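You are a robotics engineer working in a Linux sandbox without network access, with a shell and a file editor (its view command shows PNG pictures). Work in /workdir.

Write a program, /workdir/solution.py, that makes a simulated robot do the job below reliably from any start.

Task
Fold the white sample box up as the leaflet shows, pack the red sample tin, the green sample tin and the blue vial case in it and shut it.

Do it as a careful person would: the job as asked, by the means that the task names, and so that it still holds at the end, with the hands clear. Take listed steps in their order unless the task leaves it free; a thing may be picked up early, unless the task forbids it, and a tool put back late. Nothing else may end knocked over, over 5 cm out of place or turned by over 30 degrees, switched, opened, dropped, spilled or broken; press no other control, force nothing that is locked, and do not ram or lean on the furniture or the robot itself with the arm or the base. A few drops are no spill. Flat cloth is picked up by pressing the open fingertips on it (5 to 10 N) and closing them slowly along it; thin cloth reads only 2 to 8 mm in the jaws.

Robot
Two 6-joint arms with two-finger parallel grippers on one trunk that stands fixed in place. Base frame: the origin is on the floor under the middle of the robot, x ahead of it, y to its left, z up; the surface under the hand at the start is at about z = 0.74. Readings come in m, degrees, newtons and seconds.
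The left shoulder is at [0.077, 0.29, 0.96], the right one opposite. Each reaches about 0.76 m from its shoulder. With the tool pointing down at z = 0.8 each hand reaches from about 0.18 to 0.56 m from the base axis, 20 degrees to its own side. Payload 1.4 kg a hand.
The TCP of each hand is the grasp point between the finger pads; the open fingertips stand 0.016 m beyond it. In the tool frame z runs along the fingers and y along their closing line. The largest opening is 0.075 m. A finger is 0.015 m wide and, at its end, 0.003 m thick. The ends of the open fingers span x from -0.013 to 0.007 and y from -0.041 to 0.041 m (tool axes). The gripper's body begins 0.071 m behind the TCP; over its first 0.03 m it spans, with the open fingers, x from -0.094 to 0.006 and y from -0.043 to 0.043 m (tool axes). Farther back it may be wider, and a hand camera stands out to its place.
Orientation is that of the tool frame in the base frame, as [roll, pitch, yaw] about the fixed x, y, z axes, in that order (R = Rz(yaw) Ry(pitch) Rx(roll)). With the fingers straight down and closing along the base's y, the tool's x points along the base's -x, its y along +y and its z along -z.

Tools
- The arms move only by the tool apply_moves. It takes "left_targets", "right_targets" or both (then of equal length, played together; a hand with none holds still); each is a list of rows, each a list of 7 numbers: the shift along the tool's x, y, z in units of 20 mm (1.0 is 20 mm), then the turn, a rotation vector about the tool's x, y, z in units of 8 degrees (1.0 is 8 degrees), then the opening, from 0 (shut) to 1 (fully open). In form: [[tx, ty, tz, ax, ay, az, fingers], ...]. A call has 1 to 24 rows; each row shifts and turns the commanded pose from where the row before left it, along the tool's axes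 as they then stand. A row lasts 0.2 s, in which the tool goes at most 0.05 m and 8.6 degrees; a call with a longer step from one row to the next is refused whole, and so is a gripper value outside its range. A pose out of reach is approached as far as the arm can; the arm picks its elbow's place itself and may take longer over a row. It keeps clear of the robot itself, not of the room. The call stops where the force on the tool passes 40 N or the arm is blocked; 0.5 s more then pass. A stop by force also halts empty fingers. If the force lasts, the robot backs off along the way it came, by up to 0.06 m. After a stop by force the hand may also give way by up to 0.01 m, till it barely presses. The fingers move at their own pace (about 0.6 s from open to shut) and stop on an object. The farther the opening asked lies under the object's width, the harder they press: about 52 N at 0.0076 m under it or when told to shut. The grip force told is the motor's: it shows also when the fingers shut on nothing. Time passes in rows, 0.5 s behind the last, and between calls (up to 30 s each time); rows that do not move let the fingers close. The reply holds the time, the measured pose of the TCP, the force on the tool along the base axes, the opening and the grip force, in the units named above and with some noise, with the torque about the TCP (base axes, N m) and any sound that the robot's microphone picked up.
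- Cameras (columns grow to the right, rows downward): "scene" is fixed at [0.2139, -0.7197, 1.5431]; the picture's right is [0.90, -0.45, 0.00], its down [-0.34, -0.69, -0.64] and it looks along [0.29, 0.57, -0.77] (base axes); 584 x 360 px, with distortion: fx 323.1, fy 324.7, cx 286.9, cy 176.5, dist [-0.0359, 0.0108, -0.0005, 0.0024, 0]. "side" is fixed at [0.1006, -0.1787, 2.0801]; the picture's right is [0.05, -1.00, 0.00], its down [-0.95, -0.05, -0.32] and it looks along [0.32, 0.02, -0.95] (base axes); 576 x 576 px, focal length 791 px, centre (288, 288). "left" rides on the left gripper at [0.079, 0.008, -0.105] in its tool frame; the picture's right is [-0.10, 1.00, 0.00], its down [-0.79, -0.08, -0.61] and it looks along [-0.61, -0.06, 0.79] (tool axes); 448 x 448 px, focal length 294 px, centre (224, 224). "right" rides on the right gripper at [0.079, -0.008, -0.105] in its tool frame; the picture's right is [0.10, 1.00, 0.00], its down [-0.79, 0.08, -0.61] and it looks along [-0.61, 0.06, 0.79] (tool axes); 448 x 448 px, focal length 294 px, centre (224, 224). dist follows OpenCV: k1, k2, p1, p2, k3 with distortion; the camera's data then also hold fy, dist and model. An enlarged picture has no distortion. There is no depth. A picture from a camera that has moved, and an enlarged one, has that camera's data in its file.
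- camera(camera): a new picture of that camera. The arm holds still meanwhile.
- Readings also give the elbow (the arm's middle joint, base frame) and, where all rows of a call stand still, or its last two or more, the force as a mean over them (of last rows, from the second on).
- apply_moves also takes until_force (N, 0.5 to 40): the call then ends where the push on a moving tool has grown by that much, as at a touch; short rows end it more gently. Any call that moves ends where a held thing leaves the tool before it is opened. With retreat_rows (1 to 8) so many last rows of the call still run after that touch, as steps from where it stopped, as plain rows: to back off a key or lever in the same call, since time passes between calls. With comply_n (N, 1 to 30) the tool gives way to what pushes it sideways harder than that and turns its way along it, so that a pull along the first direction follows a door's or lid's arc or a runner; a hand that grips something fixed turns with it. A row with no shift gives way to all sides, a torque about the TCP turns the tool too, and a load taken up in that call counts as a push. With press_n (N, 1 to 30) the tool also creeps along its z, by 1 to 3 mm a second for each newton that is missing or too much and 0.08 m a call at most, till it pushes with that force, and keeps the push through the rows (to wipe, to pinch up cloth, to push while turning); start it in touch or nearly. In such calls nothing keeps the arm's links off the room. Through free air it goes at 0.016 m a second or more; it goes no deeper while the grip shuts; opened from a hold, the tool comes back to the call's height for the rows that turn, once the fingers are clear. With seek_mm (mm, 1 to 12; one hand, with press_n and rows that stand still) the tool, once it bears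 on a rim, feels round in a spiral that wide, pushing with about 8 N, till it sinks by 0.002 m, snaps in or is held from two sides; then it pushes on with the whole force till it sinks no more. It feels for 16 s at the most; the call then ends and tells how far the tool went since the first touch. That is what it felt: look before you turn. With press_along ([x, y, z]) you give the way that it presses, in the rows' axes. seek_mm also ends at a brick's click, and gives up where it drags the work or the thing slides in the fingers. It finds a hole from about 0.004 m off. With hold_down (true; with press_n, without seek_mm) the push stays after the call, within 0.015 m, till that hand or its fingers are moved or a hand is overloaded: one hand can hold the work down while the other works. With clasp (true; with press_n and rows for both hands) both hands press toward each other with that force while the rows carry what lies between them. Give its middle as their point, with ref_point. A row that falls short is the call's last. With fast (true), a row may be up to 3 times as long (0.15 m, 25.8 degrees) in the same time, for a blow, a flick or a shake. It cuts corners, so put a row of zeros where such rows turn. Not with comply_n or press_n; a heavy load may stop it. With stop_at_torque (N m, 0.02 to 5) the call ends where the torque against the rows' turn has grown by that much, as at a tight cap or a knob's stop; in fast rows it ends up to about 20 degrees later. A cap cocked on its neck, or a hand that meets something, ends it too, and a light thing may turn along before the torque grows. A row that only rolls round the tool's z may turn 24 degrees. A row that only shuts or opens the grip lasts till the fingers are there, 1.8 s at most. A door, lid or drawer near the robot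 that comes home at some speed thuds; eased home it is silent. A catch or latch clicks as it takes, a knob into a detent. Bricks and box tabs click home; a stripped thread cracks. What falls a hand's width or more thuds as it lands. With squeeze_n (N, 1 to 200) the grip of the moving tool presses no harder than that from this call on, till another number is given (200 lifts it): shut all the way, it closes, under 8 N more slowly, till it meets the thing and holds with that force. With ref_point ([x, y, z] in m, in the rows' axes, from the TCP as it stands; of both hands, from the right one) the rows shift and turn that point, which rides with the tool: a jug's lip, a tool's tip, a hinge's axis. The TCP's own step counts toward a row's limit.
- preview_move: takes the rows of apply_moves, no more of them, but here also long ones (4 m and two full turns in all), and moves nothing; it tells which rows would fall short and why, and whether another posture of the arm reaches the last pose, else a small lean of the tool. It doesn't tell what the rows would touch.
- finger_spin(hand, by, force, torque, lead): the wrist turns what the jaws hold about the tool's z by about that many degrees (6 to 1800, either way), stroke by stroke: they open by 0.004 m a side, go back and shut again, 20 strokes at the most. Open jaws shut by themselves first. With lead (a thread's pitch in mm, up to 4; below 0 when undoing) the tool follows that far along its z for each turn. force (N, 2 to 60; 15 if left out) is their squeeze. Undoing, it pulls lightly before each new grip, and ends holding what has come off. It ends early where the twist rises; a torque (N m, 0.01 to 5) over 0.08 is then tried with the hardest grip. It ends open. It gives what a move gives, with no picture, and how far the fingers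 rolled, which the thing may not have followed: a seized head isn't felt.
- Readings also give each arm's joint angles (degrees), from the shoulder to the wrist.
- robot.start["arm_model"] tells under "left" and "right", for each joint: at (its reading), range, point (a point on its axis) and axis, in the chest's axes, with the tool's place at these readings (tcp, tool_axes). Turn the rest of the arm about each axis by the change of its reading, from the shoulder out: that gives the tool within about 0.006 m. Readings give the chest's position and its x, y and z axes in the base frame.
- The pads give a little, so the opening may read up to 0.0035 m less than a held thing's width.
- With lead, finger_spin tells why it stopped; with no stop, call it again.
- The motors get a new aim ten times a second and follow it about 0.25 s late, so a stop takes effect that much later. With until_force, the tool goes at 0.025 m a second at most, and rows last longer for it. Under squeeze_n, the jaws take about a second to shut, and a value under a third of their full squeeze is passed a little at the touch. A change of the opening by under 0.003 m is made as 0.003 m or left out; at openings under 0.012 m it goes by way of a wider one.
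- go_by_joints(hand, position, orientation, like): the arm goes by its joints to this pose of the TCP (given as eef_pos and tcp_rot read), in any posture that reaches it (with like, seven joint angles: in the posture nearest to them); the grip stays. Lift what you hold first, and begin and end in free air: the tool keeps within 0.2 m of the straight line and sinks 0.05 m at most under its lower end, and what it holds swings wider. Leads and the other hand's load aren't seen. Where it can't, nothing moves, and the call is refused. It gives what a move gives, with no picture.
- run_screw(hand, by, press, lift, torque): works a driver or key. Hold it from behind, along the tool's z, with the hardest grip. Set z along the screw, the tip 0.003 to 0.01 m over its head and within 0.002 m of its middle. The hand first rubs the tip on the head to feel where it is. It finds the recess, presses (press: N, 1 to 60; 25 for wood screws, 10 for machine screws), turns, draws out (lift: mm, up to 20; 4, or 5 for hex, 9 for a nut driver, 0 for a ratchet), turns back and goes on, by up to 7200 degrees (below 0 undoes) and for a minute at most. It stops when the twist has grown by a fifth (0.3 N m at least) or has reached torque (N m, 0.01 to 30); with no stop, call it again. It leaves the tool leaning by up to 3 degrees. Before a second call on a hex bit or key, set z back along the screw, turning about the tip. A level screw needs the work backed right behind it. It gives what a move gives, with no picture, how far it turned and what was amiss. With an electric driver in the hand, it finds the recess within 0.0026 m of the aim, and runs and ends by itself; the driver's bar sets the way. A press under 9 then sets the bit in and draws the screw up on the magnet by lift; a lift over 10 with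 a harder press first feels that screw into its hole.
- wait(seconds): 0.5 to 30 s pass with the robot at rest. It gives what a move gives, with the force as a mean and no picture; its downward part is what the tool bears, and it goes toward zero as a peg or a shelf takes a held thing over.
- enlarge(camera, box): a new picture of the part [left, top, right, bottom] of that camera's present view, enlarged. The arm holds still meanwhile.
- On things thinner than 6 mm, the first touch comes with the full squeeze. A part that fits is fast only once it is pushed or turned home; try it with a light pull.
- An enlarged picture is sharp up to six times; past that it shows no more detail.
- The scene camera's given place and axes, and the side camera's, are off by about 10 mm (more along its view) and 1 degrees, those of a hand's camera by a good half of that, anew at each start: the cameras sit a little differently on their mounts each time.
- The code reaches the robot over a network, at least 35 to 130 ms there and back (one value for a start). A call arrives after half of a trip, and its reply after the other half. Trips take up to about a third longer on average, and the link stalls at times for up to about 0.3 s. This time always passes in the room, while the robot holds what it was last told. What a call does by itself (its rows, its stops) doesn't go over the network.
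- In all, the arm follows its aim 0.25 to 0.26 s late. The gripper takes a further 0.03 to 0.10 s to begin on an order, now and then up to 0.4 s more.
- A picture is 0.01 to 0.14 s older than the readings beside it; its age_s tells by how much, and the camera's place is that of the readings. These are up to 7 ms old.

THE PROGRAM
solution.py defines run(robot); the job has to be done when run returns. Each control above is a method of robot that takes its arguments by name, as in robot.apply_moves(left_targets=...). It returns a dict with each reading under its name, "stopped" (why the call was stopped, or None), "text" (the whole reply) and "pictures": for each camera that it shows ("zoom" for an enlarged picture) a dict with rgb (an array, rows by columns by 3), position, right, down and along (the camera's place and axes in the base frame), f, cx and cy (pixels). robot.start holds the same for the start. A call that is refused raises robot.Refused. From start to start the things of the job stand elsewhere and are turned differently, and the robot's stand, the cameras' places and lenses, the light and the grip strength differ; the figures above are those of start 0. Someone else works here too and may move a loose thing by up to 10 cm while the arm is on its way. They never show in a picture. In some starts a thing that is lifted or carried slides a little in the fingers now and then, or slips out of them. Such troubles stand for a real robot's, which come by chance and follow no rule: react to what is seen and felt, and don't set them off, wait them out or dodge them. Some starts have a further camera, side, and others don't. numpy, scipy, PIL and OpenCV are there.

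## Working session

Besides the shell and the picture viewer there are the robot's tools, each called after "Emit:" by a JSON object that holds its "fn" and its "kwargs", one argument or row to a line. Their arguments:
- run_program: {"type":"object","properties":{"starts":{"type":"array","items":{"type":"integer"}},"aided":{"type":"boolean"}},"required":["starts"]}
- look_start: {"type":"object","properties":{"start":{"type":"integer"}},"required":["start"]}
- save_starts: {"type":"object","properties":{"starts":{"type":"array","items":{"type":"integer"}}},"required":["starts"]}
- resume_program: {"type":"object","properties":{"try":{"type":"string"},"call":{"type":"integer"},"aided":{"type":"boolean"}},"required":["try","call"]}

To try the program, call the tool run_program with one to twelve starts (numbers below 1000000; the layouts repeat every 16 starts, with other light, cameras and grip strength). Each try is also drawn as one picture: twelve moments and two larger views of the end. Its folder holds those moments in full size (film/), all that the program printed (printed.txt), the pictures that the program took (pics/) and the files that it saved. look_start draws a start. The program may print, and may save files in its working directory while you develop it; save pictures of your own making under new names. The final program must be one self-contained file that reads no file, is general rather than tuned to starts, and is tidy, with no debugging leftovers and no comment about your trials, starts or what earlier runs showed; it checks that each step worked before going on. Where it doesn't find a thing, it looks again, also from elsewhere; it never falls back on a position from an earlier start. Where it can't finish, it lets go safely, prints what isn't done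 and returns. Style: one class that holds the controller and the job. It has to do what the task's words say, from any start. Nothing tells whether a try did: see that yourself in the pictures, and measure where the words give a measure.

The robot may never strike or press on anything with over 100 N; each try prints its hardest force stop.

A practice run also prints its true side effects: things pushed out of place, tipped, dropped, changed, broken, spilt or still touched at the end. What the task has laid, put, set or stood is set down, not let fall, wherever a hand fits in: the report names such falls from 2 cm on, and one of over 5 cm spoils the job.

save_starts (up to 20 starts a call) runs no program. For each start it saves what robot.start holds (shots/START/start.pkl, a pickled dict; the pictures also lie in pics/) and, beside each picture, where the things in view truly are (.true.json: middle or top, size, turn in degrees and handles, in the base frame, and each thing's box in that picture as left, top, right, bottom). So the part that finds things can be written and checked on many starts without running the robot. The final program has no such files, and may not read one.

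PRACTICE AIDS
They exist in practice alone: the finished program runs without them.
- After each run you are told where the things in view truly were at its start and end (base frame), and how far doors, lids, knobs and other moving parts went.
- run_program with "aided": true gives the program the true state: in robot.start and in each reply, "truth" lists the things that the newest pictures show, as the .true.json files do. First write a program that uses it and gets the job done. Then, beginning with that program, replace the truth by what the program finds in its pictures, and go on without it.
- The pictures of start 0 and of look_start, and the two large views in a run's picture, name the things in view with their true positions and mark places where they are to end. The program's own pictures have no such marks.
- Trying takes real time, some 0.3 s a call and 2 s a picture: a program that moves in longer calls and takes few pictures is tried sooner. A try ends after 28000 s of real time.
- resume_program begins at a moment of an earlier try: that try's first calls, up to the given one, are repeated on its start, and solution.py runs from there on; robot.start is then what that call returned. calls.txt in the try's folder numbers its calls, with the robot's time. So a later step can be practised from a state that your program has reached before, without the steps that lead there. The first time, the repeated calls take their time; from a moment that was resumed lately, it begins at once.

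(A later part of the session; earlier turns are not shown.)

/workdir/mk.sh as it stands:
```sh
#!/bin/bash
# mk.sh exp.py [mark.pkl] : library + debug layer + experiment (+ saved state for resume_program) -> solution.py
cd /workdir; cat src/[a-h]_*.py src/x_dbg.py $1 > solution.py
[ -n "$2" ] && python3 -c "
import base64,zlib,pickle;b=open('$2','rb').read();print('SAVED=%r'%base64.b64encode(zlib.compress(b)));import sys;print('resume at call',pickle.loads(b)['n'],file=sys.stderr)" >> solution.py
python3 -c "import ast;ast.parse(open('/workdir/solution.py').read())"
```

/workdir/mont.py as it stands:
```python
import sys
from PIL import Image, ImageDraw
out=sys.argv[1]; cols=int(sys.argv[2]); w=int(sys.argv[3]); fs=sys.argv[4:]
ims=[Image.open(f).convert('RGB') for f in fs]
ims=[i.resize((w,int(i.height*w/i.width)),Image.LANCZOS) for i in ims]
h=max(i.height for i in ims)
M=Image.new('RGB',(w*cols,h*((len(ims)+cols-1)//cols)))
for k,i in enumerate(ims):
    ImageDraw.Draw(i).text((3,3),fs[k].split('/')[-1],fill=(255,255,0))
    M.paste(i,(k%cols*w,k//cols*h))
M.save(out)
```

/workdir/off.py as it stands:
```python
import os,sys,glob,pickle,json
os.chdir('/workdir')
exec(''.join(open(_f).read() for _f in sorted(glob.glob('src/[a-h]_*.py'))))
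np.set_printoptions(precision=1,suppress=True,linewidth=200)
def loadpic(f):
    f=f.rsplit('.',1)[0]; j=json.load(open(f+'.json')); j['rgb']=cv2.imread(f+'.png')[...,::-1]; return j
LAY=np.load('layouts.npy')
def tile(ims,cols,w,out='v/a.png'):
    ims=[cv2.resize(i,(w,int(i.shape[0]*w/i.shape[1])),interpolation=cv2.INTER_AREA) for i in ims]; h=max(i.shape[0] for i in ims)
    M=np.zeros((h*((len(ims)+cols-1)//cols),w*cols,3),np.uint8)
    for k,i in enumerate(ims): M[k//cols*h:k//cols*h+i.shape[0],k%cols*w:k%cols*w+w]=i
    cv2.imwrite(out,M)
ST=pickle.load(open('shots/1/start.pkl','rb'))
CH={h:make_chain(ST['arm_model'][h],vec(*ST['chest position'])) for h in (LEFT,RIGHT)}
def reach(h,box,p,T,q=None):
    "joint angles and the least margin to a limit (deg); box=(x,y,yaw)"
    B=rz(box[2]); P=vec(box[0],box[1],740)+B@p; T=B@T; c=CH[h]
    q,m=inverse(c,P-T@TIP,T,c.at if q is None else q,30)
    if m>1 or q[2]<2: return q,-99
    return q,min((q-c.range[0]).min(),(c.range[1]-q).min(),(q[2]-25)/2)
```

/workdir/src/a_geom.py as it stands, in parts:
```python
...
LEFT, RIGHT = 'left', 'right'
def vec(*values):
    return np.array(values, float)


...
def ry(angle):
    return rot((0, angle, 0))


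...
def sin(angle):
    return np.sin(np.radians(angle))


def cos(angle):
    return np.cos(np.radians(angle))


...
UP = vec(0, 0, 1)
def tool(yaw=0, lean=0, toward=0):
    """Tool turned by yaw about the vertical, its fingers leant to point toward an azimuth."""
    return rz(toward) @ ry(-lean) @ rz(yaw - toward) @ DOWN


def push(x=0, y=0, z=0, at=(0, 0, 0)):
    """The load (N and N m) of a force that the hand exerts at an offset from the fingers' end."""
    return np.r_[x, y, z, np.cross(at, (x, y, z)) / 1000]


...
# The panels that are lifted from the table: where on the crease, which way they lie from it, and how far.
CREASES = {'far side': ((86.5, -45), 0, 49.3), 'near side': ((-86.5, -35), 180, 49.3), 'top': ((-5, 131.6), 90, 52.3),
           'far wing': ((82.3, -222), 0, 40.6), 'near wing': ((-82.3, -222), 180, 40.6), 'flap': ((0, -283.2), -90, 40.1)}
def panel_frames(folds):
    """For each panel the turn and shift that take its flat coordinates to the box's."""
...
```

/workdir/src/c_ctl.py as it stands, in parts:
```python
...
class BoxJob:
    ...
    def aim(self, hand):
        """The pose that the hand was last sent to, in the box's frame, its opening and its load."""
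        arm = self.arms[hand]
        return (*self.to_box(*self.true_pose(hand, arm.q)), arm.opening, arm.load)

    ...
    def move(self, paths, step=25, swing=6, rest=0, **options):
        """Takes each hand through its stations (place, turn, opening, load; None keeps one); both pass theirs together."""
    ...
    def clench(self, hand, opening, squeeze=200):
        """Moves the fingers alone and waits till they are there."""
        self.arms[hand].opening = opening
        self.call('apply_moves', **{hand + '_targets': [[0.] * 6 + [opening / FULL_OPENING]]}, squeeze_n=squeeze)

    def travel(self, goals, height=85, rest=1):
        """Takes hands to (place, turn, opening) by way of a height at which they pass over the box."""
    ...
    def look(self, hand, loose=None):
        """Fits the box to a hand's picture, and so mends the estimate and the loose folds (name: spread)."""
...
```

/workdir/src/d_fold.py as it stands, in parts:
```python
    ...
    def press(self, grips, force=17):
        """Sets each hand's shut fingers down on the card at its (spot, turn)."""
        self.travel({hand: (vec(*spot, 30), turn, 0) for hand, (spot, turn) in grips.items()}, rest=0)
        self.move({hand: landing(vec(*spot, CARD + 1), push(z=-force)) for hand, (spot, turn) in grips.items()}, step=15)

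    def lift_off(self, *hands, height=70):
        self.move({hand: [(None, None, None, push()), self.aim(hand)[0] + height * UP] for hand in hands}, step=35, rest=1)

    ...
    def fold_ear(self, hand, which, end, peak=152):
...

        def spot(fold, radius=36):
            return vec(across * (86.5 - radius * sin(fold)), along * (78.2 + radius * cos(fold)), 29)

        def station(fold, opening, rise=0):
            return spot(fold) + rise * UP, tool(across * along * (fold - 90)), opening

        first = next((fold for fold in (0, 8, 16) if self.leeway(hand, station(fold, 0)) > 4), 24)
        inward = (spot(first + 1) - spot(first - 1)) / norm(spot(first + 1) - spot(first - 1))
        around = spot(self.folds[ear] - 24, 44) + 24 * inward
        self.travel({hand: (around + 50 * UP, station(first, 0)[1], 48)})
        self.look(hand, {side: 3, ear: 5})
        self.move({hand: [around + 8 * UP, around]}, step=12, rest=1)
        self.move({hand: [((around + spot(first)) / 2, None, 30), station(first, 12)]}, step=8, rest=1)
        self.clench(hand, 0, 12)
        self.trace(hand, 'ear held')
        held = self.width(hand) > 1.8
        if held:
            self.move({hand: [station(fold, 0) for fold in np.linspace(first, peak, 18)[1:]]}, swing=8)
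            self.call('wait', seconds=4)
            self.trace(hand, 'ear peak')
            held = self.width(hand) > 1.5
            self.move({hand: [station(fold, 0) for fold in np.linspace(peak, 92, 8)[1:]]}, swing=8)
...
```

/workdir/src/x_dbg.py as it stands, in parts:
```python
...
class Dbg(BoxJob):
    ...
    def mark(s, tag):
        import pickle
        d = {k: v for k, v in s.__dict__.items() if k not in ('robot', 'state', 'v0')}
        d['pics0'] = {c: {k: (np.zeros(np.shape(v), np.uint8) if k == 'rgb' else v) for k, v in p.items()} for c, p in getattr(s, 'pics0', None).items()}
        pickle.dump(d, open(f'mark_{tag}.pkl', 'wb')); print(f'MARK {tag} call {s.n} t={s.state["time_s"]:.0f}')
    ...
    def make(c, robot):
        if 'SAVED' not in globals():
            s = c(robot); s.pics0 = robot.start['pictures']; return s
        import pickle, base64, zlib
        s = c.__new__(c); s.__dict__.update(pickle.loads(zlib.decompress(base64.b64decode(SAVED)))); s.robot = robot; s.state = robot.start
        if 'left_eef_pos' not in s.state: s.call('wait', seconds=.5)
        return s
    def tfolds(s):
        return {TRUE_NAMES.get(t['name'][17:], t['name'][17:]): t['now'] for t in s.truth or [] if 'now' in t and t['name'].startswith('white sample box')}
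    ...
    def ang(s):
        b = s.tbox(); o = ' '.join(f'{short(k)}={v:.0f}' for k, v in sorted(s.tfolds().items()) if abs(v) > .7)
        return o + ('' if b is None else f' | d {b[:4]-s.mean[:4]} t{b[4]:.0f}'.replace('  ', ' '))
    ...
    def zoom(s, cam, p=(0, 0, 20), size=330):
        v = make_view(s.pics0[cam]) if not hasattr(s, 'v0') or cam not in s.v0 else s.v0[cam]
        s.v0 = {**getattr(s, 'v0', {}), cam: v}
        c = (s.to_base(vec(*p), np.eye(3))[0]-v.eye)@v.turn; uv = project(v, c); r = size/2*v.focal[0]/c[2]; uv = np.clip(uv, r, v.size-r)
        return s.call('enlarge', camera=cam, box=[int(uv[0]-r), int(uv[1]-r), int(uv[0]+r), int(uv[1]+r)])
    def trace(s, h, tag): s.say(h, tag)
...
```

Emit:
{"fn": "run_program", "kwargs": {
  "starts": [15],
  "aided": true
}}

```text
start 15: the program ran to its end; ended at 9 s after 5 calls; force stops 0; side effects: none; picture: runs/053_start15/film.png
truly, at the start (base frame, m): white sample box middle [0.353, -0.045, 0.741], turned -172.0 degrees; red sample tin middle [0.588, 0.24, 0.75], turned 145.0 degrees; white sample box inside top [0.353, -0.047, 0.743], turned -172.0 degrees; green sample tin middle [0.267, 0.242, 0.75], turned -108.0 degrees; blue vial case middle [0.358, 0.295, 0.75], turned -3.0 degrees; white sample box right side middle [0.243, -0.061, 0.741], turned to 0.0 degrees (shut 90.0, open 0.0); white sample box right front ear middle [0.228, 0.045, 0.741], turned to -0.0 degrees (shut 90.0, open 0.0); white sample box front wall middle [0.338, 0.06, 0.741], turned to -0.0 degrees (shut 90.0, open 0.0); white sample box wall top middle [0.334, 0.088, 0.741], turned to -0.0 degrees (shut 90.0, open 0.0); white sample box inner wall middle [0.33, 0.115, 0.741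], turned to 0.0 degrees (shut 90.0, open 0.0); white sample box right back ear middle [0.258, -0.166, 0.741], turned to 0.0 degrees (shut 90.0, open 0.0); white sample box back wall middle [0.368, -0.15, 0.741], turned to -0.0 degrees (shut 90.0, open 0.0); white sample box left side middle [0.463, -0.029, 0.741], turned to 0.0 degrees (shut 90.0, open 0.0); white sample box left front ear middle [0.447, 0.077, 0.741], turned to -0.0 degrees (shut 90.0, open 0.0); white sample box left back ear middle [0.478, -0.134, 0.741], turned to 0.0 degrees (shut 90.0, open 0.0); white sample box right lid wing middle [0.283, -0.268, 0.741], turned to 0.0 degrees (shut 90.0, open 0.0)
truly, at the end (base frame, m): white sample box middle [0.353, -0.045, 0.741], turned -172.0 degrees; red sample tin middle [0.588, 0.24, 0.75], turned 145.0 degrees; white sample box inside top [0.353, -0.047, 0.743], turned -172.0 degrees; green sample tin middle [0.267, 0.242, 0.75], turned -108.0 degrees; blue vial case middle [0.358, 0.295, 0.75], turned -3.0 degrees; white sample box right lid wing middle [0.283, -0.268, 0.741], turned to 0.0 degrees (shut 90.0, open 0.0); white sample box lid flap middle [0.397, -0.346, 0.741], turned to 0.0 degrees (shut 90.0, open 0.0); white sample box lid middle [0.383, -0.25, 0.741], turned to 0.0 degrees (shut 90.0, open 0.0); white sample box right back ear middle [0.258, -0.166, 0.741], turned to 0.0 degrees (shut 90.0, open 0.0); white sample box front wall middle [0.338, 0.06, 0.741], turned to -0.0 degrees (shut 90.0, open 0.0); white sample box left front ear middle [0.447, 0.077, 0.741], turned to -0.0 degrees (shut 90.0, open 0.0); white sample box wall top middle [0.334, 0.088, 0.741], turned to -0.0 degrees (shut 90.0, open 0.0); white sample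 box left side middle [0.463, -0.029, 0.741], turned to 0.0 degrees (shut 90.0, open 0.0); white sample box inner wall middle [0.33, 0.115, 0.741], turned to 0.0 degrees (shut 90.0, open 0.0); white sample box back wall middle [0.368, -0.15, 0.741], turned to -0.0 degrees (shut 90.0, open 0.0); white sample box left lid wing middle [0.483, -0.239, 0.741], turned to 0.0 degrees (shut 90.0, open 0.0)
truly, parts that move: white sample box right side turns from 90 (shut) to 0 (open) degrees: 0 at the start, 0 to 0 on the way, 0 at the end; white sample box right front ear turns from 90 (shut) to 0 (open) degrees: -0 at the start, -0 to -0 on the way, -0 at the end; white sample box front wall turns from 90 (shut) to 0 (open) degrees: -0 at the start, -0 to -0 on the way, -0 at the end; white sample box wall top turns from 90 (shut) to 0 (open) degrees: -0 at the start, -0 to -0 on the way, -0 at the end; white sample box inner wall turns from 90 (shut) to 0 (open) degrees: 0 at the start, 0 to 0 on the way, 0 at the end; white sample box right back ear turns from 90 (shut) to 0 (open) degrees: 0 at the start, 0 to 0 on the way, 0 at the end; white sample box back wall turns from 90 (shut) to 0 (open) degrees: -0 at the start, -0 to -0 on the way, -0 at the end; white sample box left side turns from 90 (shut) to 0 (open) degrees: 0 at the start, 0 to 0 on the way, 0 at the end
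a pose is out of reach [ 15.  22. 126. -13.  21. 126.] 31
[397.9  33.8 970.4] [[-1.  -0.  -0. ]
 [-0.   0.3 -1. ]
 [ 0.  -1.  -0.3]]
```

```bash
cd /workdir; ls runs/053_start15/pics; python3 mont.py v/a.png 4 400 runs/004_start1/pics/*zoom.png runs/053_start15/pics/*zoom.png
```

```text
000_left.json
000_left.png
000_right.json
000_right.png
000_scene.json
000_scene.png
000_side.json
000_side.png
006_zoom.json
006_zoom.png
```

View /workdir/v/a.png

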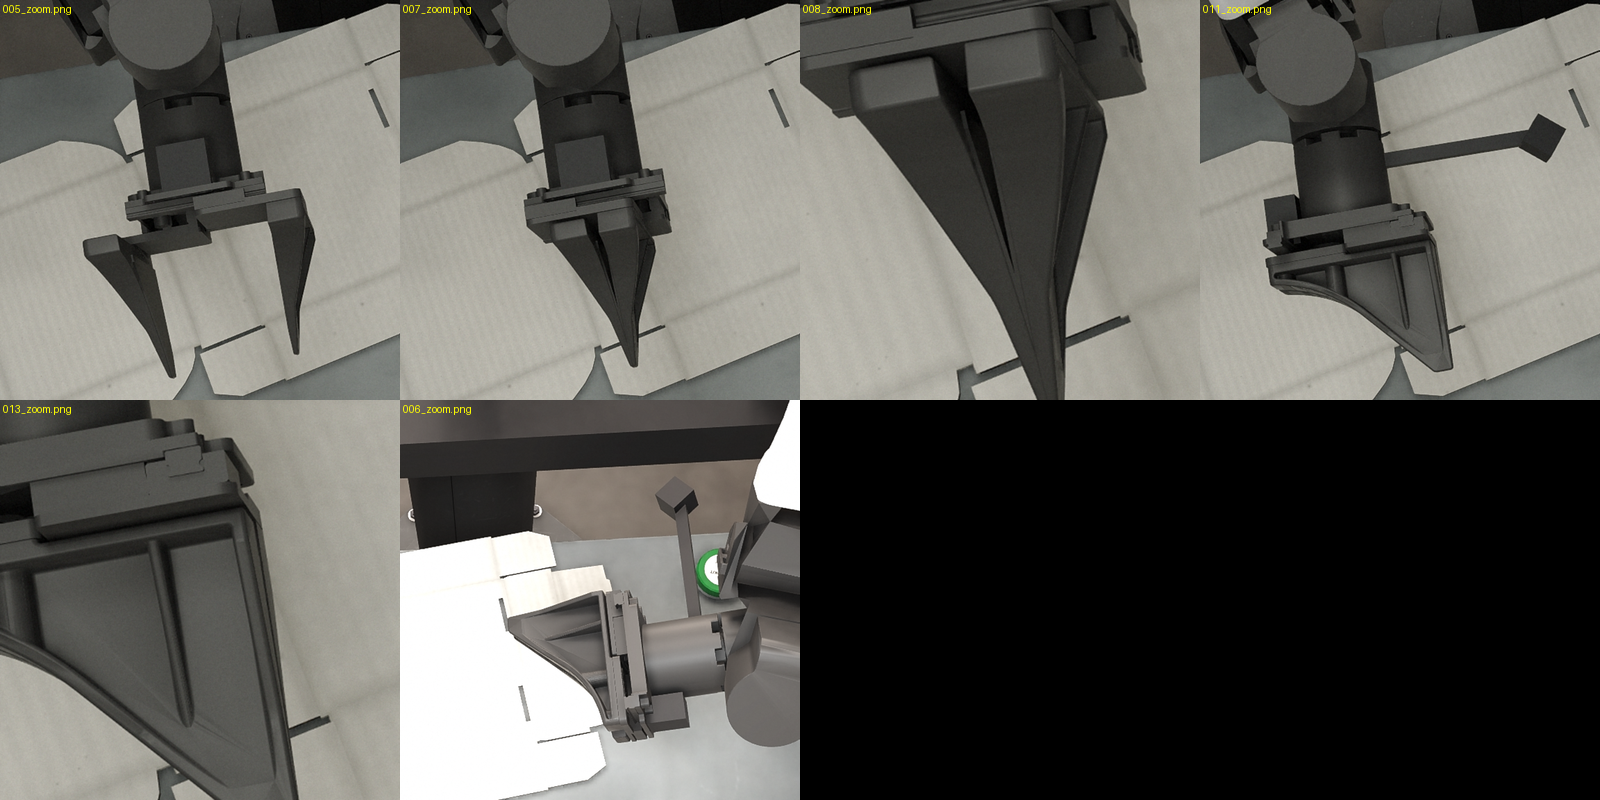

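```bash
cd /workdir
cat > exp/g7.py <<'E'


def run(robot):
    s = Dbg.make(robot); R = RIGHT; L = LEFT; hand = L; turn = tool(0); self = s
    lean = tool(0, 27, 180)
    s.move({L: [(vec(0, 76.5, 29), turn, 14, push())]}, rest=1); s.trace(L, 'eased')
    s.move({L: [(vec(-55, 76.5, 38), lean, 14, push())]}, step=10, swing=5, rest=1); s.trace(L, 'leant')
    for z, f in ((30, 0), (24, 3), (20, 8), (18, 14), (17, 20)):
        s.move({L: [(vec(-55, 77, z), lean, 13, push(z=-f, at=(110, 0, 35)))]}, step=6, rest=2); s.trace(L, 'press')
    s.zoom('scene', (0, 80, 50), 300)
    s.clench(L, 0, 10); s.trace(L, 'shut')
    s.clench(L, 0, 25); s.trace(L, 'shut')
    s.clench(L, 12); s.trace(L, 'ease')
    s.clench(L, 0); s.trace(L, 'shut')
    s.clench(L, 12); s.trace(L, 'ease')
    self.move({hand: [(None, None, 30, push())]}, rest=2)
    self.trace(hand, 'open')
    self.move({hand: [self.aim(hand)[0] + 60 * UP, (vec(0, 80, 100), turn, 75)]})
    s.folds.update(s.tfolds())
    s.look(L); print(s.ang()); s.zoom('side', (0, 60, 20), 300)
    s.mark('front')
E
./mk.sh exp/g7.py runs/051_start15/mark_squeezed.pkl
```

```text
resume at call 172
```

Emit:
{"fn": "resume_program", "kwargs": {
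  "try": "051_start15",
  "call": 172,
  "aided": true
}}

```text
start 15: the program ran to its end; ended at 434 s after 17 calls; force stops 0; side effects: shipper is still touched; picture: runs/054_start15/film.png
truly, at the start (base frame, m): white sample box middle [0.353, -0.045, 0.741], turned -172.0 degrees; red sample tin middle [0.588, 0.24, 0.75], turned 145.0 degrees; white sample box inside top [0.353, -0.047, 0.743], turned -172.0 degrees; green sample tin middle [0.267, 0.242, 0.75], turned -108.0 degrees; blue vial case middle [0.358, 0.295, 0.75], turned -3.0 degrees; white sample box right side middle [0.243, -0.061, 0.741], turned to 0.0 degrees (shut 90.0, open 0.0); white sample box right front ear middle [0.228, 0.045, 0.741], turned to -0.0 degrees (shut 90.0, open 0.0); white sample box front wall middle [0.338, 0.06, 0.741], turned to -0.0 degrees (shut 90.0, open 0.0); white sample box wall top middle [0.334, 0.088, 0.741], turned to -0.0 degrees (shut 90.0, open 0.0); white sample box inner wall middle [0.33, 0.115, 0.741], turned to 0.0 degrees (shut 90.0, open 0.0); white sample box right back ear middle [0.258, -0.166, 0.741], turned to 0.0 degrees (shut 90.0, open 0.0); white sample box back wall middle [0.368, -0.15, 0.741], turned to -0.0 degrees (shut 90.0, open 0.0); white sample box left side middle [0.463, -0.029, 0.741], turned to 0.0 degrees (shut 90.0, open 0.0); white sample box left front ear middle [0.447, 0.077, 0.741], turned to -0.0 degrees (shut 90.0, open 0.0); white sample box left back ear middle [0.478, -0.134, 0.741], turned to 0.0 degrees (shut 90.0, open 0.0); white sample box right lid wing middle [0.283, -0.268, 0.741], turned to 0.0 degrees (shut 90.0, open 0.0)
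truly, at the end (base frame, m): white sample box middle [0.389, -0.017, 0.741], turned -180.0 degrees; red sample tin middle [0.588, 0.24, 0.75], turned 145.0 degrees; white sample box inside top [0.389, -0.018, 0.743], turned -180.0 degrees; green sample tin middle [0.267, 0.242, 0.75], turned -108.0 degrees; blue vial case middle [0.358, 0.295, 0.75], turned -3.0 degrees; white sample box inner wall middle [0.388, 0.074, 0.797], turned to 73.6 degrees (shut 90.0, open 0.0); white sample box back wall middle [0.389, -0.123, 0.742], turned to 0.2 degrees (shut 90.0, open 0.0); white sample box right back ear middle [0.329, -0.1, 0.767], turned to 79.1 degrees (shut 90.0, open 0.0); white sample box wall top middle [0.388, 0.096, 0.784], turned to 29.0 degrees (shut 90.0, open 0.0); white sample box left back ear middle [0.45, -0.101, 0.767], turned to 77.1 degrees (shut 90.0, open 0.0); white sample box right side middle [0.302, -0.017, 0.766], turned to 88.6 degrees (shut 90.0, open 0.0); white sample box front wall middle [0.388, 0.08, 0.761], turned to 51.9 degrees (shut 90.0, open 0.0); white sample box left side middle [0.477, -0.016, 0.766], turned to 86.8 degrees (shut 90.0, open 0.0); white sample box left front ear middle [0.447, 0.064, 0.768], turned to 84.8 degrees (shut 90.0, open 0.0); white sample box right front ear middle [0.331, 0.063, 0.767], turned to 86.2 degrees (shut 90.0, open 0.0); white sample box lid middle [0.389, -0.224, 0.742], turned to -0.3 degrees (shut 90.0, open 0.0)
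truly, parts that move: white sample box right side turns from 90 (shut) to 0 (open) degrees: 0 at the start, 0 to 92.4 on the way, 88.6 at the end; white sample box right front ear turns from 90 (shut) to 0 (open) degrees: -0 at the start, -33.8 to 137.2 on the way, 86.2 at the end; white sample box front wall turns from 90 (shut) to 0 (open) degrees: -0 at the start, -0 to 90.6 on the way, 51.9 at the end; white sample box wall top turns from 90 (shut) to 0 (open) degrees: -0 at the start, -1.1 to 56.5 on the way, 29 at the end; white sample box inner wall turns from 90 (shut) to 0 (open) degrees: 0 at the start, 0 to 125 on the way, 73.6 at the end; white sample box right back ear turns from 90 (shut) to 0 (open) degrees: 0 at the start, -33.8 to 138.2 on the way, 79.1 at the end; white sample box back wall turns from 90 (shut) to 0 (open) degrees: -0 at the start, -0.1 to 0.2 on the way, 0.2 at the end; white sample box left side turns from 90 (shut) to 0 (open) degrees: 0 at the start, 0 to 145.8 on the way, 86.8 at the end
 4.3 -0.6 0.9] t0
174 leant l [-6.8 75.4 30.2] e [48.2 -1.1 -7.8] r [ -2.  -11.1  -0.3] F [0.9 2.8 2.3] w 13.7 g 4 fbe=77 ffe=90 fs=88 front=90 inner=124 nbe=79 nfe=90 ns=88 top=42 | d [ 0.7 4.3 -0.6 0.9] t0
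175 press l [-14.5  75.2  28.7] e [40.5 -1.8 -1.3] r [-2.4 -9.3  0.1] F [4.5 1.5 5.5] w 13.7 g 4 fbe=77 ffe=90 fs=88 front=90 inner=124 nbe=79 nfe=90 ns=88 top=43 | d [ 0.7 4.3 -0.6 0.9] t0
176 press l [-22.1  75.2  22.4] e [32.9 -1.8 -1.6] r [-2.5 -7.2  0.4] F [4.8 0.7 6.9] w 13.7 g 5 fbe=77 ffe=90 fs=88 front=90 inner=123 nbe=79 nfe=90 ns=88 top=47 | d [ 0.7 4.3 -0.6 0.9] t0
177 press l [-28.9  74.8  15.5] e [26.1 -2.2 -4.5] r [-2.6 -5.4  0.7] F [ 4.   1.1 10.9] w 13.3 g 4 fbe=77 ffe=90 fs=88 front=90 inner=123 nbe=79 nfe=90 ns=88 top=48 | d [ 0.7 4.3 -0.6 0.9] t0
178 press l [-29.3  74.9  14.5] e [25.7 -2.1 -3.5] r [-2.5 -5.3  0.7] F [ 2.8  1.9 17.4] w 13.3 g 4 fbe=77 ffe=90 fs=88 front=90 inner=123 nbe=79 nfe=90 ns=88 top=49 | d [ 0.7 4.3 -0.6 0.9] t0
179 press l [-31.   75.6  13. ] e [24.  -1.4 -4. ] r [-2.4 -4.9  0.7] F [-1.1  3.4 23.5] w 13.3 g 3 fbe=77 ffe=90 fs=88 front=90 inner=122 nbe=79 nfe=90 ns=88 top=49 | d [ 0.7 4.3 -0.6 0.9] t0
181 shut l [-31.1  76.3  12.9] e [23.9 -0.7 -4.1] r [-2.6 -5.  -0.1] F [ 0.3  4.  24.2] w 11.8 g 7 fbe=77 ffe=90 fs=88 front=90 inner=122 nbe=79 nfe=90 ns=88 top=51 | d [ 0.7 4.3 -0.6 0.9] t0
182 shut l [-31.1  77.4  13. ] e [23.9  0.4 -4. ] r [-2.7 -5.1 -0.9] F [ 5.1  0.5 24.1] w 9.9 g 22 fbe=77 ffe=90 fs=88 front=91 inner=122 nbe=79 nfe=90 ns=88 top=55 | d [ 0.7 4.3 -0.6 0.9] t0
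183 ease l [-32.   77.2  13.6] e [23.   0.2 -3.4] r [-2.7 -4.7 -0.6] F [ 4.8  0.6 23.6] w 9.5 g 36 fbe=77 ffe=90 fs=89 front=91 inner=124 nbe=79 nfe=90 ns=88 top=53 | d [ 0.7 4.3 -0.6 0.9] t0
184 shut l [-32.1  78.   13.3] e [22.9  1.  -3.7] r [-1.9 -4.9 -0.8] F [ 3.9  0.7 24. ] w 8.4 g 51 fbe=77 ffe=90 fs=89 front=91 inner=123 nbe=79 nfe=90 ns=88 top=56 | d [ 0.7 4.3 -0.6 0.9] t0
185 ease l [-32.5  76.4  14.1] e [22.5 -0.6 -2.9] r [-2.1 -4.4  0.5] F [ 3.6  0.5 23.7] w 12.5 g 0 fbe=77 ffe=90 fs=89 front=90 inner=121 nbe=79 nfe=90 ns=88 top=53 | d [ 0.7 4.3 -0.6 0.9] t0
186 open l [-42.6  69.7  21.9] e [12.4 -7.3  4.9] r [-2.3 -2.5  0.7] F [ 3.1 -1.2  0. ] w 29.6 g 1 fbe=77 ffe=89 fs=88 front=87 inner=108 nbe=79 nfe=89 ns=88 top=40 | d [ 0.7 4.3 -0.6 0.9] t0
188 look l ok 59 / 63 dp [-0.   0.4 -0.1] dr [ 0.1 -0.  -0.2] 
fbe=77 ffe=85 fs=87 front=52 inner=74 nbe=79 nfe=86 ns=89 top=29 | d [ 0.5 3.4 -0.6 0.8] t0
MARK front call 189 t=433
```

```bash
cd /workdir; cat $(ls -d runs/* | tail -1)/printed.txt | cut -c1-200 | head -8
```

```text
173 eased l [ 0.5 77.5 29.1] e [-0.1 -1.   1.4] r [-0.9  0.1  0. ] F [-3.9  2.9 -3.4] w 13.7 g 4 fbe=77 ffe=90 fs=88 front=90 inner=124 nbe=79 nfe=90 ns=88 top=42 | d [ 0.7 4.3 -0.6 0.9] t0
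174 leant l [-6.8 75.4 30.2] e [48.2 -1.1 -7.8] r [ -2.  -11.1  -0.3] F [0.9 2.8 2.3] w 13.7 g 4 fbe=77 ffe=90 fs=88 front=90 inner=124 nbe=79 nfe=90 ns=88 top=42 | d [ 0.7 4.3 -0.6 0.9] t0
175 press l [-14.5  75.2  28.7] e [40.5 -1.8 -1.3] r [-2.4 -9.3  0.1] F [4.5 1.5 5.5] w 13.7 g 4 fbe=77 ffe=90 fs=88 front=90 inner=124 nbe=79 nfe=90 ns=88 top=43 | d [ 0.7 4.3 -0.6 0.9] t0
176 press l [-22.1  75.2  22.4] e [32.9 -1.8 -1.6] r [-2.5 -7.2  0.4] F [4.8 0.7 6.9] w 13.7 g 5 fbe=77 ffe=90 fs=88 front=90 inner=123 nbe=79 nfe=90 ns=88 top=47 | d [ 0.7 4.3 -0.6 0.9] t0
177 press l [-28.9  74.8  15.5] e [26.1 -2.2 -4.5] r [-2.6 -5.4  0.7] F [ 4.   1.1 10.9] w 13.3 g 4 fbe=77 ffe=90 fs=88 front=90 inner=123 nbe=79 nfe=90 ns=88 top=48 | d [ 0.7 4.3 -0.6 0.9] t0
178 press l [-29.3  74.9  14.5] e [25.7 -2.1 -3.5] r [-2.5 -5.3  0.7] F [ 2.8  1.9 17.4] w 13.3 g 4 fbe=77 ffe=90 fs=88 front=90 inner=123 nbe=79 nfe=90 ns=88 top=49 | d [ 0.7 4.3 -0.6 0.9] t0
179 press l [-31.   75.6  13. ] e [24.  -1.4 -4. ] r [-2.4 -4.9  0.7] F [-1.1  3.4 23.5] w 13.3 g 3 fbe=77 ffe=90 fs=88 front=90 inner=122 nbe=79 nfe=90 ns=88 top=49 | d [ 0.7 4.3 -0.6 0.9] t0
181 shut l [-31.1  76.3  12.9] e [23.9 -0.7 -4.1] r [-2.6 -5.  -0.1] F [ 0.3  4.  24.2] w 11.8 g 7 fbe=77 ffe=90 fs=88 front=90 inner=122 nbe=79 nfe=90 ns=88 top=51 | d [ 0.7 4.3 -0.6 0.9] t0
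```

```bash
cd /workdir; python3 - <<'E'
s=open('src/a_geom.py').read()
s=s.replace("'top': ((-5, 131.6), 90, 52.3)","'inner': ((-5, 137.5), 90, 46.4)")
open('src/a_geom.py','w').write(s)
s=open('src/d_fold.py').read()
s=s.replace("return spot(fold) + rise * UP, tool(across * along * (fold - 90)), opening","return spot(fold) + rise * UP, tool(across * along * (fold - 90)) @ ry(-14 * (across > 0) * fold / peak), opening")
s=s.replace("along * (78.2 + radius * cos(fold)), 29)","along * (78.2 + radius * cos(fold)), 31)").replace("def spot(fold, radius=36)","def spot(fold, radius=38)").replace("self.clench(hand, 0, 12)","self.clench(hand, 0, 18)")
open('src/d_fold.py','w').write(s)
E
cat > exp/g8.py <<'E'


def run(robot):
    s = Dbg.make(robot); R = RIGHT; L = LEFT; hand = L; turn = tool(0, 26, 180); self = s; X = -58
    s.folds.update(s.tfolds())
    s.lift_off(R); s.press({R: ((-45, -30), tool(0, 30, 80))})
    lifted = self.folds['inner']

    def station(front, top, inner, depth, opening, force):
        frame, total = panel_frames({'front': front, 'top': top, 'inner': inner})['inner'], front + top + inner
        if total < 90:
            place, along = frame[0] @ vec(X, 185, 0) + frame[1] + vec(0, 3.5, -depth), vec(0, -1, 0)
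        else:
            place, along = frame[0] @ vec(X, 183.9 - depth, 0) + frame[1], vec(0, -sin(total), cos(total))
            place = place + vec(0, np.interp(total, (150, 210), (3, 0)), 0)
        opening = opening if opening > 0 else 83.1 - opening - place[1]
        return place + (0, opening / 2, 0), turn, opening, push(*(force * along))

    grip = np.clip(46.4 * sin(lifted) - 6, 6, 10)
    path = [station(97 * part, 13 * min(1, 3 * part), lifted + (58 - lifted) * part, np.interp(part, (.2, .5), (grip, 10)),
                    np.interp(part, (.15, .75), (.1, 58)), np.interp(part, (.1, .5), (3, 3))) for part in np.linspace(0, 1, 17)]
    self.travel({hand: (path[0][0] + (0, 14, 60), turn, 0)}, rest=1); s.look(L)
    self.move({hand: [path[0][0] + (0, 14, 12), path[0][0] + (0, 14, 5), path[0][0] + (0, 14, 0)]}, step=15, rest=1, squeeze_n=200)
    self.move({hand: path}, step=10)
    self.trace(hand, 'over')
    self.move({hand: [station(96, 13, inner, 9, -gap, force) for inner, gap, force in ((70, 14, 4), (80, 12, 4), (90, 10, 5))]}, step=8, rest=1)
    self.trace(hand, 'flat')
    self.move({hand: [station(94, 13, inner, 9, -gap, force) for inner, gap, force in ((100, 8, 6), (110, 6, 7), (120, 4, 7))]}, step=8, rest=1)
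    self.trace(hand, 'down')
    self.move({hand: [(vec(X, 73, 24), turn, 22, push(z=-5))]}, rest=1); s.trace(L, 'down')
    self.move({hand: [(vec(X, 78, 24), turn, 0, push(z=-3))]}, rest=4); s.trace(L, 'squeezed'); s.mark('squeezed')
    self.move({hand: [(None, None, 13)]}, rest=3); s.trace(L, 'eased')
    for z, f in ((20, 6), (16, 12), (14, 18), (12, 24)):
        s.move({L: [(vec(X, 76, z), turn, 13, push(z=-f, at=(110, 0, 35)))]}, step=6, rest=2); s.trace(L, 'press')
    s.zoom('scene', (0, 80, 50), 300)
    for k in range(2):
        self.move({hand: [(None, None, 0)]}, rest=4); s.trace(L, 'squeezed')
        self.move({hand: [(None, None, 13)]}, rest=3); s.trace(L, 'eased')
    self.move({hand: [(None, None, 30, push())]}, rest=2)
    self.trace(hand, 'open')
    self.move({hand: [self.aim(hand)[0] + 60 * UP, (vec(0, 80, 100), tool(0), 75)]})
    s.folds.update(s.tfolds())
    s.look(L); print(s.ang()); s.zoom('side', (0, 60, 20), 300)
    s.mark('front')
E
./mk.sh exp/g8.py runs/051_start15/mark_ears.pkl
```

```text
resume at call 158
```

Emit:
{"fn": "resume_program", "kwargs": {
  "try": "051_start15",
  "call": 158,
  "aided": true
}}

```text
start 15: the program ran to its end; ended at 430 s after 25 calls; force stops 0; side effects: shipper is still touched; picture: runs/055_start15/film.png
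truly, at the start (base frame, m): white sample box middle [0.353, -0.045, 0.741], turned -172.0 degrees; red sample tin middle [0.588, 0.24, 0.75], turned 145.0 degrees; white sample box inside top [0.353, -0.047, 0.743], turned -172.0 degrees; green sample tin middle [0.267, 0.242, 0.75], turned -108.0 degrees; blue vial case middle [0.358, 0.295, 0.75], turned -3.0 degrees; white sample box right side middle [0.243, -0.061, 0.741], turned to 0.0 degrees (shut 90.0, open 0.0); white sample box right front ear middle [0.228, 0.045, 0.741], turned to -0.0 degrees (shut 90.0, open 0.0); white sample box front wall middle [0.338, 0.06, 0.741], turned to -0.0 degrees (shut 90.0, open 0.0); white sample box wall top middle [0.334, 0.088, 0.741], turned to -0.0 degrees (shut 90.0, open 0.0); white sample box inner wall middle [0.33, 0.115, 0.741], turned to 0.0 degrees (shut 90.0, open 0.0); white sample box right back ear middle [0.258, -0.166, 0.741], turned to 0.0 degrees (shut 90.0, open 0.0); white sample box back wall middle [0.368, -0.15, 0.741], turned to -0.0 degrees (shut 90.0, open 0.0); white sample box left side middle [0.463, -0.029, 0.741], turned to 0.0 degrees (shut 90.0, open 0.0); white sample box left front ear middle [0.447, 0.077, 0.741], turned to -0.0 degrees (shut 90.0, open 0.0); white sample box left back ear middle [0.478, -0.134, 0.741], turned to 0.0 degrees (shut 90.0, open 0.0); white sample box right lid wing middle [0.283, -0.268, 0.741], turned to 0.0 degrees (shut 90.0, open 0.0)
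truly, at the end (base frame, m): white sample box middle [0.389, -0.016, 0.741], turned -180.0 degrees; red sample tin middle [0.588, 0.24, 0.75], turned 145.0 degrees; white sample box inside top [0.389, -0.018, 0.743], turned -180.0 degrees; green sample tin middle [0.267, 0.242, 0.75], turned -108.0 degrees; blue vial case middle [0.358, 0.295, 0.75], turned -3.0 degrees; white sample box right back ear middle [0.329, -0.102, 0.766], turned to 74.3 degrees (shut 90.0, open 0.0); white sample box right side middle [0.302, -0.016, 0.766], turned to 89.4 degrees (shut 90.0, open 0.0); white sample box wall top middle [0.389, 0.062, 0.791], turned to 90.0 degrees (shut 90.0, open 0.0); white sample box back wall middle [0.389, -0.123, 0.741], turned to 0.2 degrees (shut 90.0, open 0.0); white sample box inner wall middle [0.389, 0.058, 0.766], turned to 89.1 degrees (shut 90.0, open 0.0); white sample box front wall middle [0.389, 0.066, 0.766], turned to 89.4 degrees (shut 90.0, open 0.0); white sample box right front ear middle [0.331, 0.062, 0.766], turned to 89.6 degrees (shut 90.0, open 0.0); white sample box left front ear middle [0.446, 0.062, 0.766], turned to 89.6 degrees (shut 90.0, open 0.0); white sample box left back ear middle [0.449, -0.1, 0.766], turned to 77.1 degrees (shut 90.0, open 0.0); white sample box left side middle [0.476, -0.016, 0.766], turned to 89.4 degrees (shut 90.0, open 0.0); white sample box lid middle [0.389, -0.224, 0.742], turned to -0.2 degrees (shut 90.0, open 0.0)
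truly, parts that move: white sample box right side turns from 90 (shut) to 0 (open) degrees: 0 at the start, 0 to 92.4 on the way, 89.4 at the end; white sample box right front ear turns from 90 (shut) to 0 (open) degrees: -0 at the start, -33.8 to 137.2 on the way, 89.6 at the end; white sample box front wall turns from 90 (shut) to 0 (open) degrees: -0 at the start, -0 to 90.6 on the way, 89.4 at the end; white sample box wall top turns from 90 (shut) to 0 (open) degrees: -0 at the start, -1.1 to 91.1 on the way, 90 at the end; white sample box inner wall turns from 90 (shut) to 0 (open) degrees: 0 at the start, 0 to 125.2 on the way, 89.1 at the end; white sample box right back ear turns from 90 (shut) to 0 (open) degrees: 0 at the start, -33.8 to 138.2 on the way, 74.3 at the end; white sample box back wall turns from 90 (shut) to 0 (open) degrees: -0 at the start, -0.1 to 0.2 on the way, 0.2 at the end; white sample box left side turns from 90 (shut) to 0 (open) degrees: 0 at the start, 0 to 145.8 on the way, 89.4 at the end
.9  0.6  0.5] F [ 5.7 -1.6 11.4] w 23.9 g 14 fbe=77 ffe=90 fs=85 front=90 inner=118 nbe=74 nfe=90 ns=85 top=21 | d [ 0.7 4.4 -0.6 1. ] t0
169 squeezed l [-56.7  74.3  34. ] e [ 1.7 -3.6 10.6] r [-2.3  0.2  0.2] F [ 5.8 -1.7  6.9] w 14.8 g 29 fbe=77 ffe=90 fs=86 front=90 inner=123 nbe=74 nfe=90 ns=86 top=33 | d [ 0.7 4.4 -0.6 1. ] t0
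MARK squeezed call 169 t=412
170 eased l [-57.3  74.9  33.8] e [ 1.1 -3.1 10.4] r [-2.2  0.3  0.3] F [ 2.4 -0.4  4.4] w 14.8 g 11 fbe=77 ffe=90 fs=87 front=90 inner=125 nbe=74 nfe=90 ns=87 top=32 | d [ 0.7 4.4 -0.6 1. ] t0
171 press l [-58.3  75.6  32.7] e [-0.9 -2.4 12.4] r [-1.5  1.   0.8] F [ 0.7  2.3 10.5] w 14.4 g 9 fbe=77 ffe=90 fs=87 front=90 inner=125 nbe=74 nfe=90 ns=87 top=35 | d [ 0.7 4.4 -0.6 1. ] t0
172 press l [-61.2  75.9  24.6] e [-3.2 -0.1  8.6] r [-1.1  2.2  1. ] F [ 3.3  2.4 14.8] w 14.4 g 8 fbe=77 ffe=90 fs=87 front=90 inner=124 nbe=74 nfe=90 ns=87 top=42 | d [ 0.7 4.4 -0.6 1. ] t0
173 press l [-62.6  76.3  22.2] e [-5.   0.5  8.1] r [-0.8  2.4  0.9] F [ 6.2 -0.4 22.4] w 14.1 g 7 fbe=77 ffe=90 fs=87 front=90 inner=122 nbe=74 nfe=90 ns=87 top=45 | d [ 0.7 4.4 -0.6 1. ] t0
174 press l [-62.6  76.7  16.6] e [-4.6  0.7  4.6] r [ 0.   1.3 -0.1] F [ 2.7  0.2 28.8] w 13.7 g 3 fbe=77 ffe=90 fs=88 front=90 inner=102 nbe=74 nfe=90 ns=88 top=70 | d [ 0.7 4.4 -0.6 1. ] t0
176 squeezed l [-62.8  79.1  16.7] e [-4.8  3.1  4.6] r [ 0.1  1.2 -1. ] F [ 3.2 -1.4 29.5] w 8.7 g 52 fbe=77 ffe=90 fs=88 front=90 inner=108 nbe=74 nfe=90 ns=88 top=73 | d [ 0.7 4.4 -0.6 1. ] t0
   MSG 177 heard: click, click
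177 eased l [-62.6  78.3  12.6] e [-4.6  2.3  0.6] r [ 0.9  0.7 -0. ] F [-1.2  1.3 28.4] w 12.5 g 0 fbe=77 ffe=90 fs=89 front=90 inner=91 nbe=74 nfe=90 ns=89 top=90 | d [ 0.7 4.4 -0.6 1. ] t0
178 squeezed l [-62.9  79.1  12.6] e [-4.9  3.1  0.6] r [ 0.9  0.7 -0.9] F [ 1.   0.7 29.1] w 8.7 g 52 fbe=77 ffe=90 fs=89 front=90 inner=91 nbe=74 nfe=90 ns=89 top=90 | d [ 0.7 4.4 -0.6 1. ] t0
179 eased l [-62.7  79.1  13. ] e [-4.7  3.1  1. ] r [ 1.5  0.6 -0.3] F [-1.2  2.  28.8] w 12.5 g 0 fbe=77 ffe=90 fs=89 front=90 inner=89 nbe=74 nfe=90 ns=89 top=91 | d [ 0.7 4.4 -0.6 1. ] t0
180 open l [-59.2  77.2  19.5] e [-1.2  1.2  7.5] r [0.9 0.4 0.7] F [-1.8  2.2 -0.5] w 29.6 g 0 fbe=77 ffe=90 fs=89 front=89 inner=89 nbe=74 nfe=90 ns=89 top=90 | d [ 0.7 4.4 -0.6 1. ] t0
182 look l BAD 19 / 53 dp [ 0.  0. -0.] dr [ 0. -0. -0.] 
fbe=77 ffe=90 fs=89 front=89 inner=89 nbe=74 nfe=90 ns=89 top=90 | d [ 0.7 4.4 -0.6 1. ] t0
MARK front call 183 t=430
```

```bash
cd /workdir; cat $(ls -d runs/* | tail -1)/printed.txt | cut -c1-200 | head -10
```

```text
163 look l ok 110 / 178 dp [-0.2  0.2 -0.5] dr [0.  0.1 0.1] 
165 over l [-57.1  72.   66.7] e [0.9 2.9 1. ] r [-0.5 -0.   0.4] F [-5.5  5.3  3.9] w 58.1 g 0 fbe=77 ffe=91 fs=83 front=91 inner=63 nbe=74 nfe=91 ns=84 top=15 | d [ 0.7 4.4 -0.6 1. ] t0
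166 flat l [-56.9  73.2  41.1] e [ 1.3  7.6 -5. ] r [ 1.4 -0.5 -0.5] F [0.8 0.  4.3] w 54.0 g 0 fbe=77 ffe=91 fs=83 front=91 inner=104 nbe=74 nfe=91 ns=84 top=15 | d [ 0.7 4.4 -0.6 1. ] t0
167 down l [-56.1  72.5  34.6] e [1.9 4.2 4. ] r [ 0.5 -0.5 -1. ] F [ 0.3 -4.4  8. ] w 37.6 g 2 fbe=77 ffe=90 fs=84 front=90 inner=115 nbe=74 nfe=90 ns=84 top=16 | d [ 0.7 4.4 -0.6 1. ] t0
168 down l [-56.2  70.2  33.5] e [ 1.8 -3.   9.6] r [-1.9  0.6  0.5] F [ 5.7 -1.6 11.4] w 23.9 g 14 fbe=77 ffe=90 fs=85 front=90 inner=118 nbe=74 nfe=90 ns=85 top=21 | d [ 0.7 4.4 -0.6 1. ] t0
169 squeezed l [-56.7  74.3  34. ] e [ 1.7 -3.6 10.6] r [-2.3  0.2  0.2] F [ 5.8 -1.7  6.9] w 14.8 g 29 fbe=77 ffe=90 fs=86 front=90 inner=123 nbe=74 nfe=90 ns=86 top=33 | d [ 0.7 4.4 -0.6 1. ] t0
MARK squeezed call 169 t=412
170 eased l [-57.3  74.9  33.8] e [ 1.1 -3.1 10.4] r [-2.2  0.3  0.3] F [ 2.4 -0.4  4.4] w 14.8 g 11 fbe=77 ffe=90 fs=87 front=90 inner=125 nbe=74 nfe=90 ns=87 top=32 | d [ 0.7 4.4 -0.6 1. ] t0
171 press l [-58.3  75.6  32.7] e [-0.9 -2.4 12.4] r [-1.5  1.   0.8] F [ 0.7  2.3 10.5] w 14.4 g 9 fbe=77 ffe=90 fs=87 front=90 inner=125 nbe=74 nfe=90 ns=87 top=35 | d [ 0.7 4.4 -0.6 1. ] t0
172 press l [-61.2  75.9  24.6] e [-3.2 -0.1  8.6] r [-1.1  2.2  1. ] F [ 3.3  2.4 14.8] w 14.4 g 8 fbe=77 ffe=90 fs=87 front=90 inner=124 nbe=74 nfe=90 ns=87 top=42 | d [ 0.7 4.4 -0.6 1. ] t0
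```

```bash
cd /workdir
cat > /tmp/e.py <<'E'
exec(open('/workdir/off.py').read())
def lidpt(back,lid,u,n=0,X=0):
    t,s=panel_frames({'back':back,'lid':lid})['lid']; return t@vec(X,-130.6-u,-n)+s
for box in ((390,-15,0),(390,20,0),(390,50,0),(375,40,0)):
    print(box)
    def r(tag,h,p,T): q,m=reach(h,box,vec(*p),T); print(f'  {tag}:{m:.0f}',end='')
    r('Lhold30',LEFT,(0,-150,3),tool(0,30,-70)); r('Lhold35',LEFT,(0,-150,3),tool(0,35,-80))
    r('nw0',RIGHT,(-140,-200,8),tool(80,3,0)); r('nw1',RIGHT,(-52,-200,12),tool(80,3,0))
    r('fw0',RIGHT,(145,-200,8),tool(0,18,50)); r('fw0b',RIGHT,(145,-200,8),tool(80,14,30));r('fw1',RIGHT,(52,-200,12),tool(80,14,110))
    r('earf',RIGHT,(86,-116,30),tool(90)); r('earf1',RIGHT,(68,-45,30),tool(-62)@ry(-14)); r('earn',RIGHT,(-86,-116,30),tool(-90))
    print()
    r('flap0',RIGHT,(0,-335,8),tool(0,15,90)); r('flap1',RIGHT,(0,-50,205),tool(0,25,90))
    r('lid0',RIGHT,lidpt(50,3,80),tool(0,55,90)); r('lid1',RIGHT,lidpt(90,0,80),tool(0,50,90)); r('lid2',RIGHT,lidpt(90,60,80),tool(0,45,90)); r('back',RIGHT,(0,-85,35),tool(0,50,90))
    r('stop',LEFT,(0,85,20),tool(0,45,-90)); r('v0',LEFT,(0,55,135),tool(0,5,-90)); r('v1',LEFT,(0,50,65),tool(0,25,-90)); r('v2',LEFT,(0,65,52),tool(0))
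    print()
E
python3 /tmp/e.py
```

```text
(390, -15, 0)
  Lhold30:23  Lhold35:24  nw0:29  nw1:48  fw0:24  fw0b:30  fw1:34  earf:23  earf1:23  earn:1
  flap0:38  flap1:25  lid0:33  lid1:39  lid2:40  back:39  stop:42  v0:21  v1:35  v2:26
(390, 20, 0)
  Lhold30:28  Lhold35:29  nw0:34  nw1:49  fw0:23  fw0b:28  fw1:32  earf:19  earf1:18  earn:-5
  flap0:39  flap1:25  lid0:33  lid1:40  lid2:38  back:40  stop:42  v0:24  v1:37  v2:30
(390, 50, 0)
  Lhold30:32  Lhold35:32  nw0:39  nw1:46  fw0:22  fw0b:26  fw1:31  earf:14  earf1:13  earn:-10
  flap0:40  flap1:22  lid0:33  lid1:40  lid2:37  back:41  stop:42  v0:25  v1:38  v2:32
(375, 40, 0)
  Lhold30:33  Lhold35:33  nw0:35  nw1:49  fw0:26  fw0b:29  fw1:34  earf:20  earf1:18  earn:-10
  flap0:42  flap1:26  lid0:33  lid1:41  lid2:40  back:41  stop:43  v0:27  v1:40  v2:34
```

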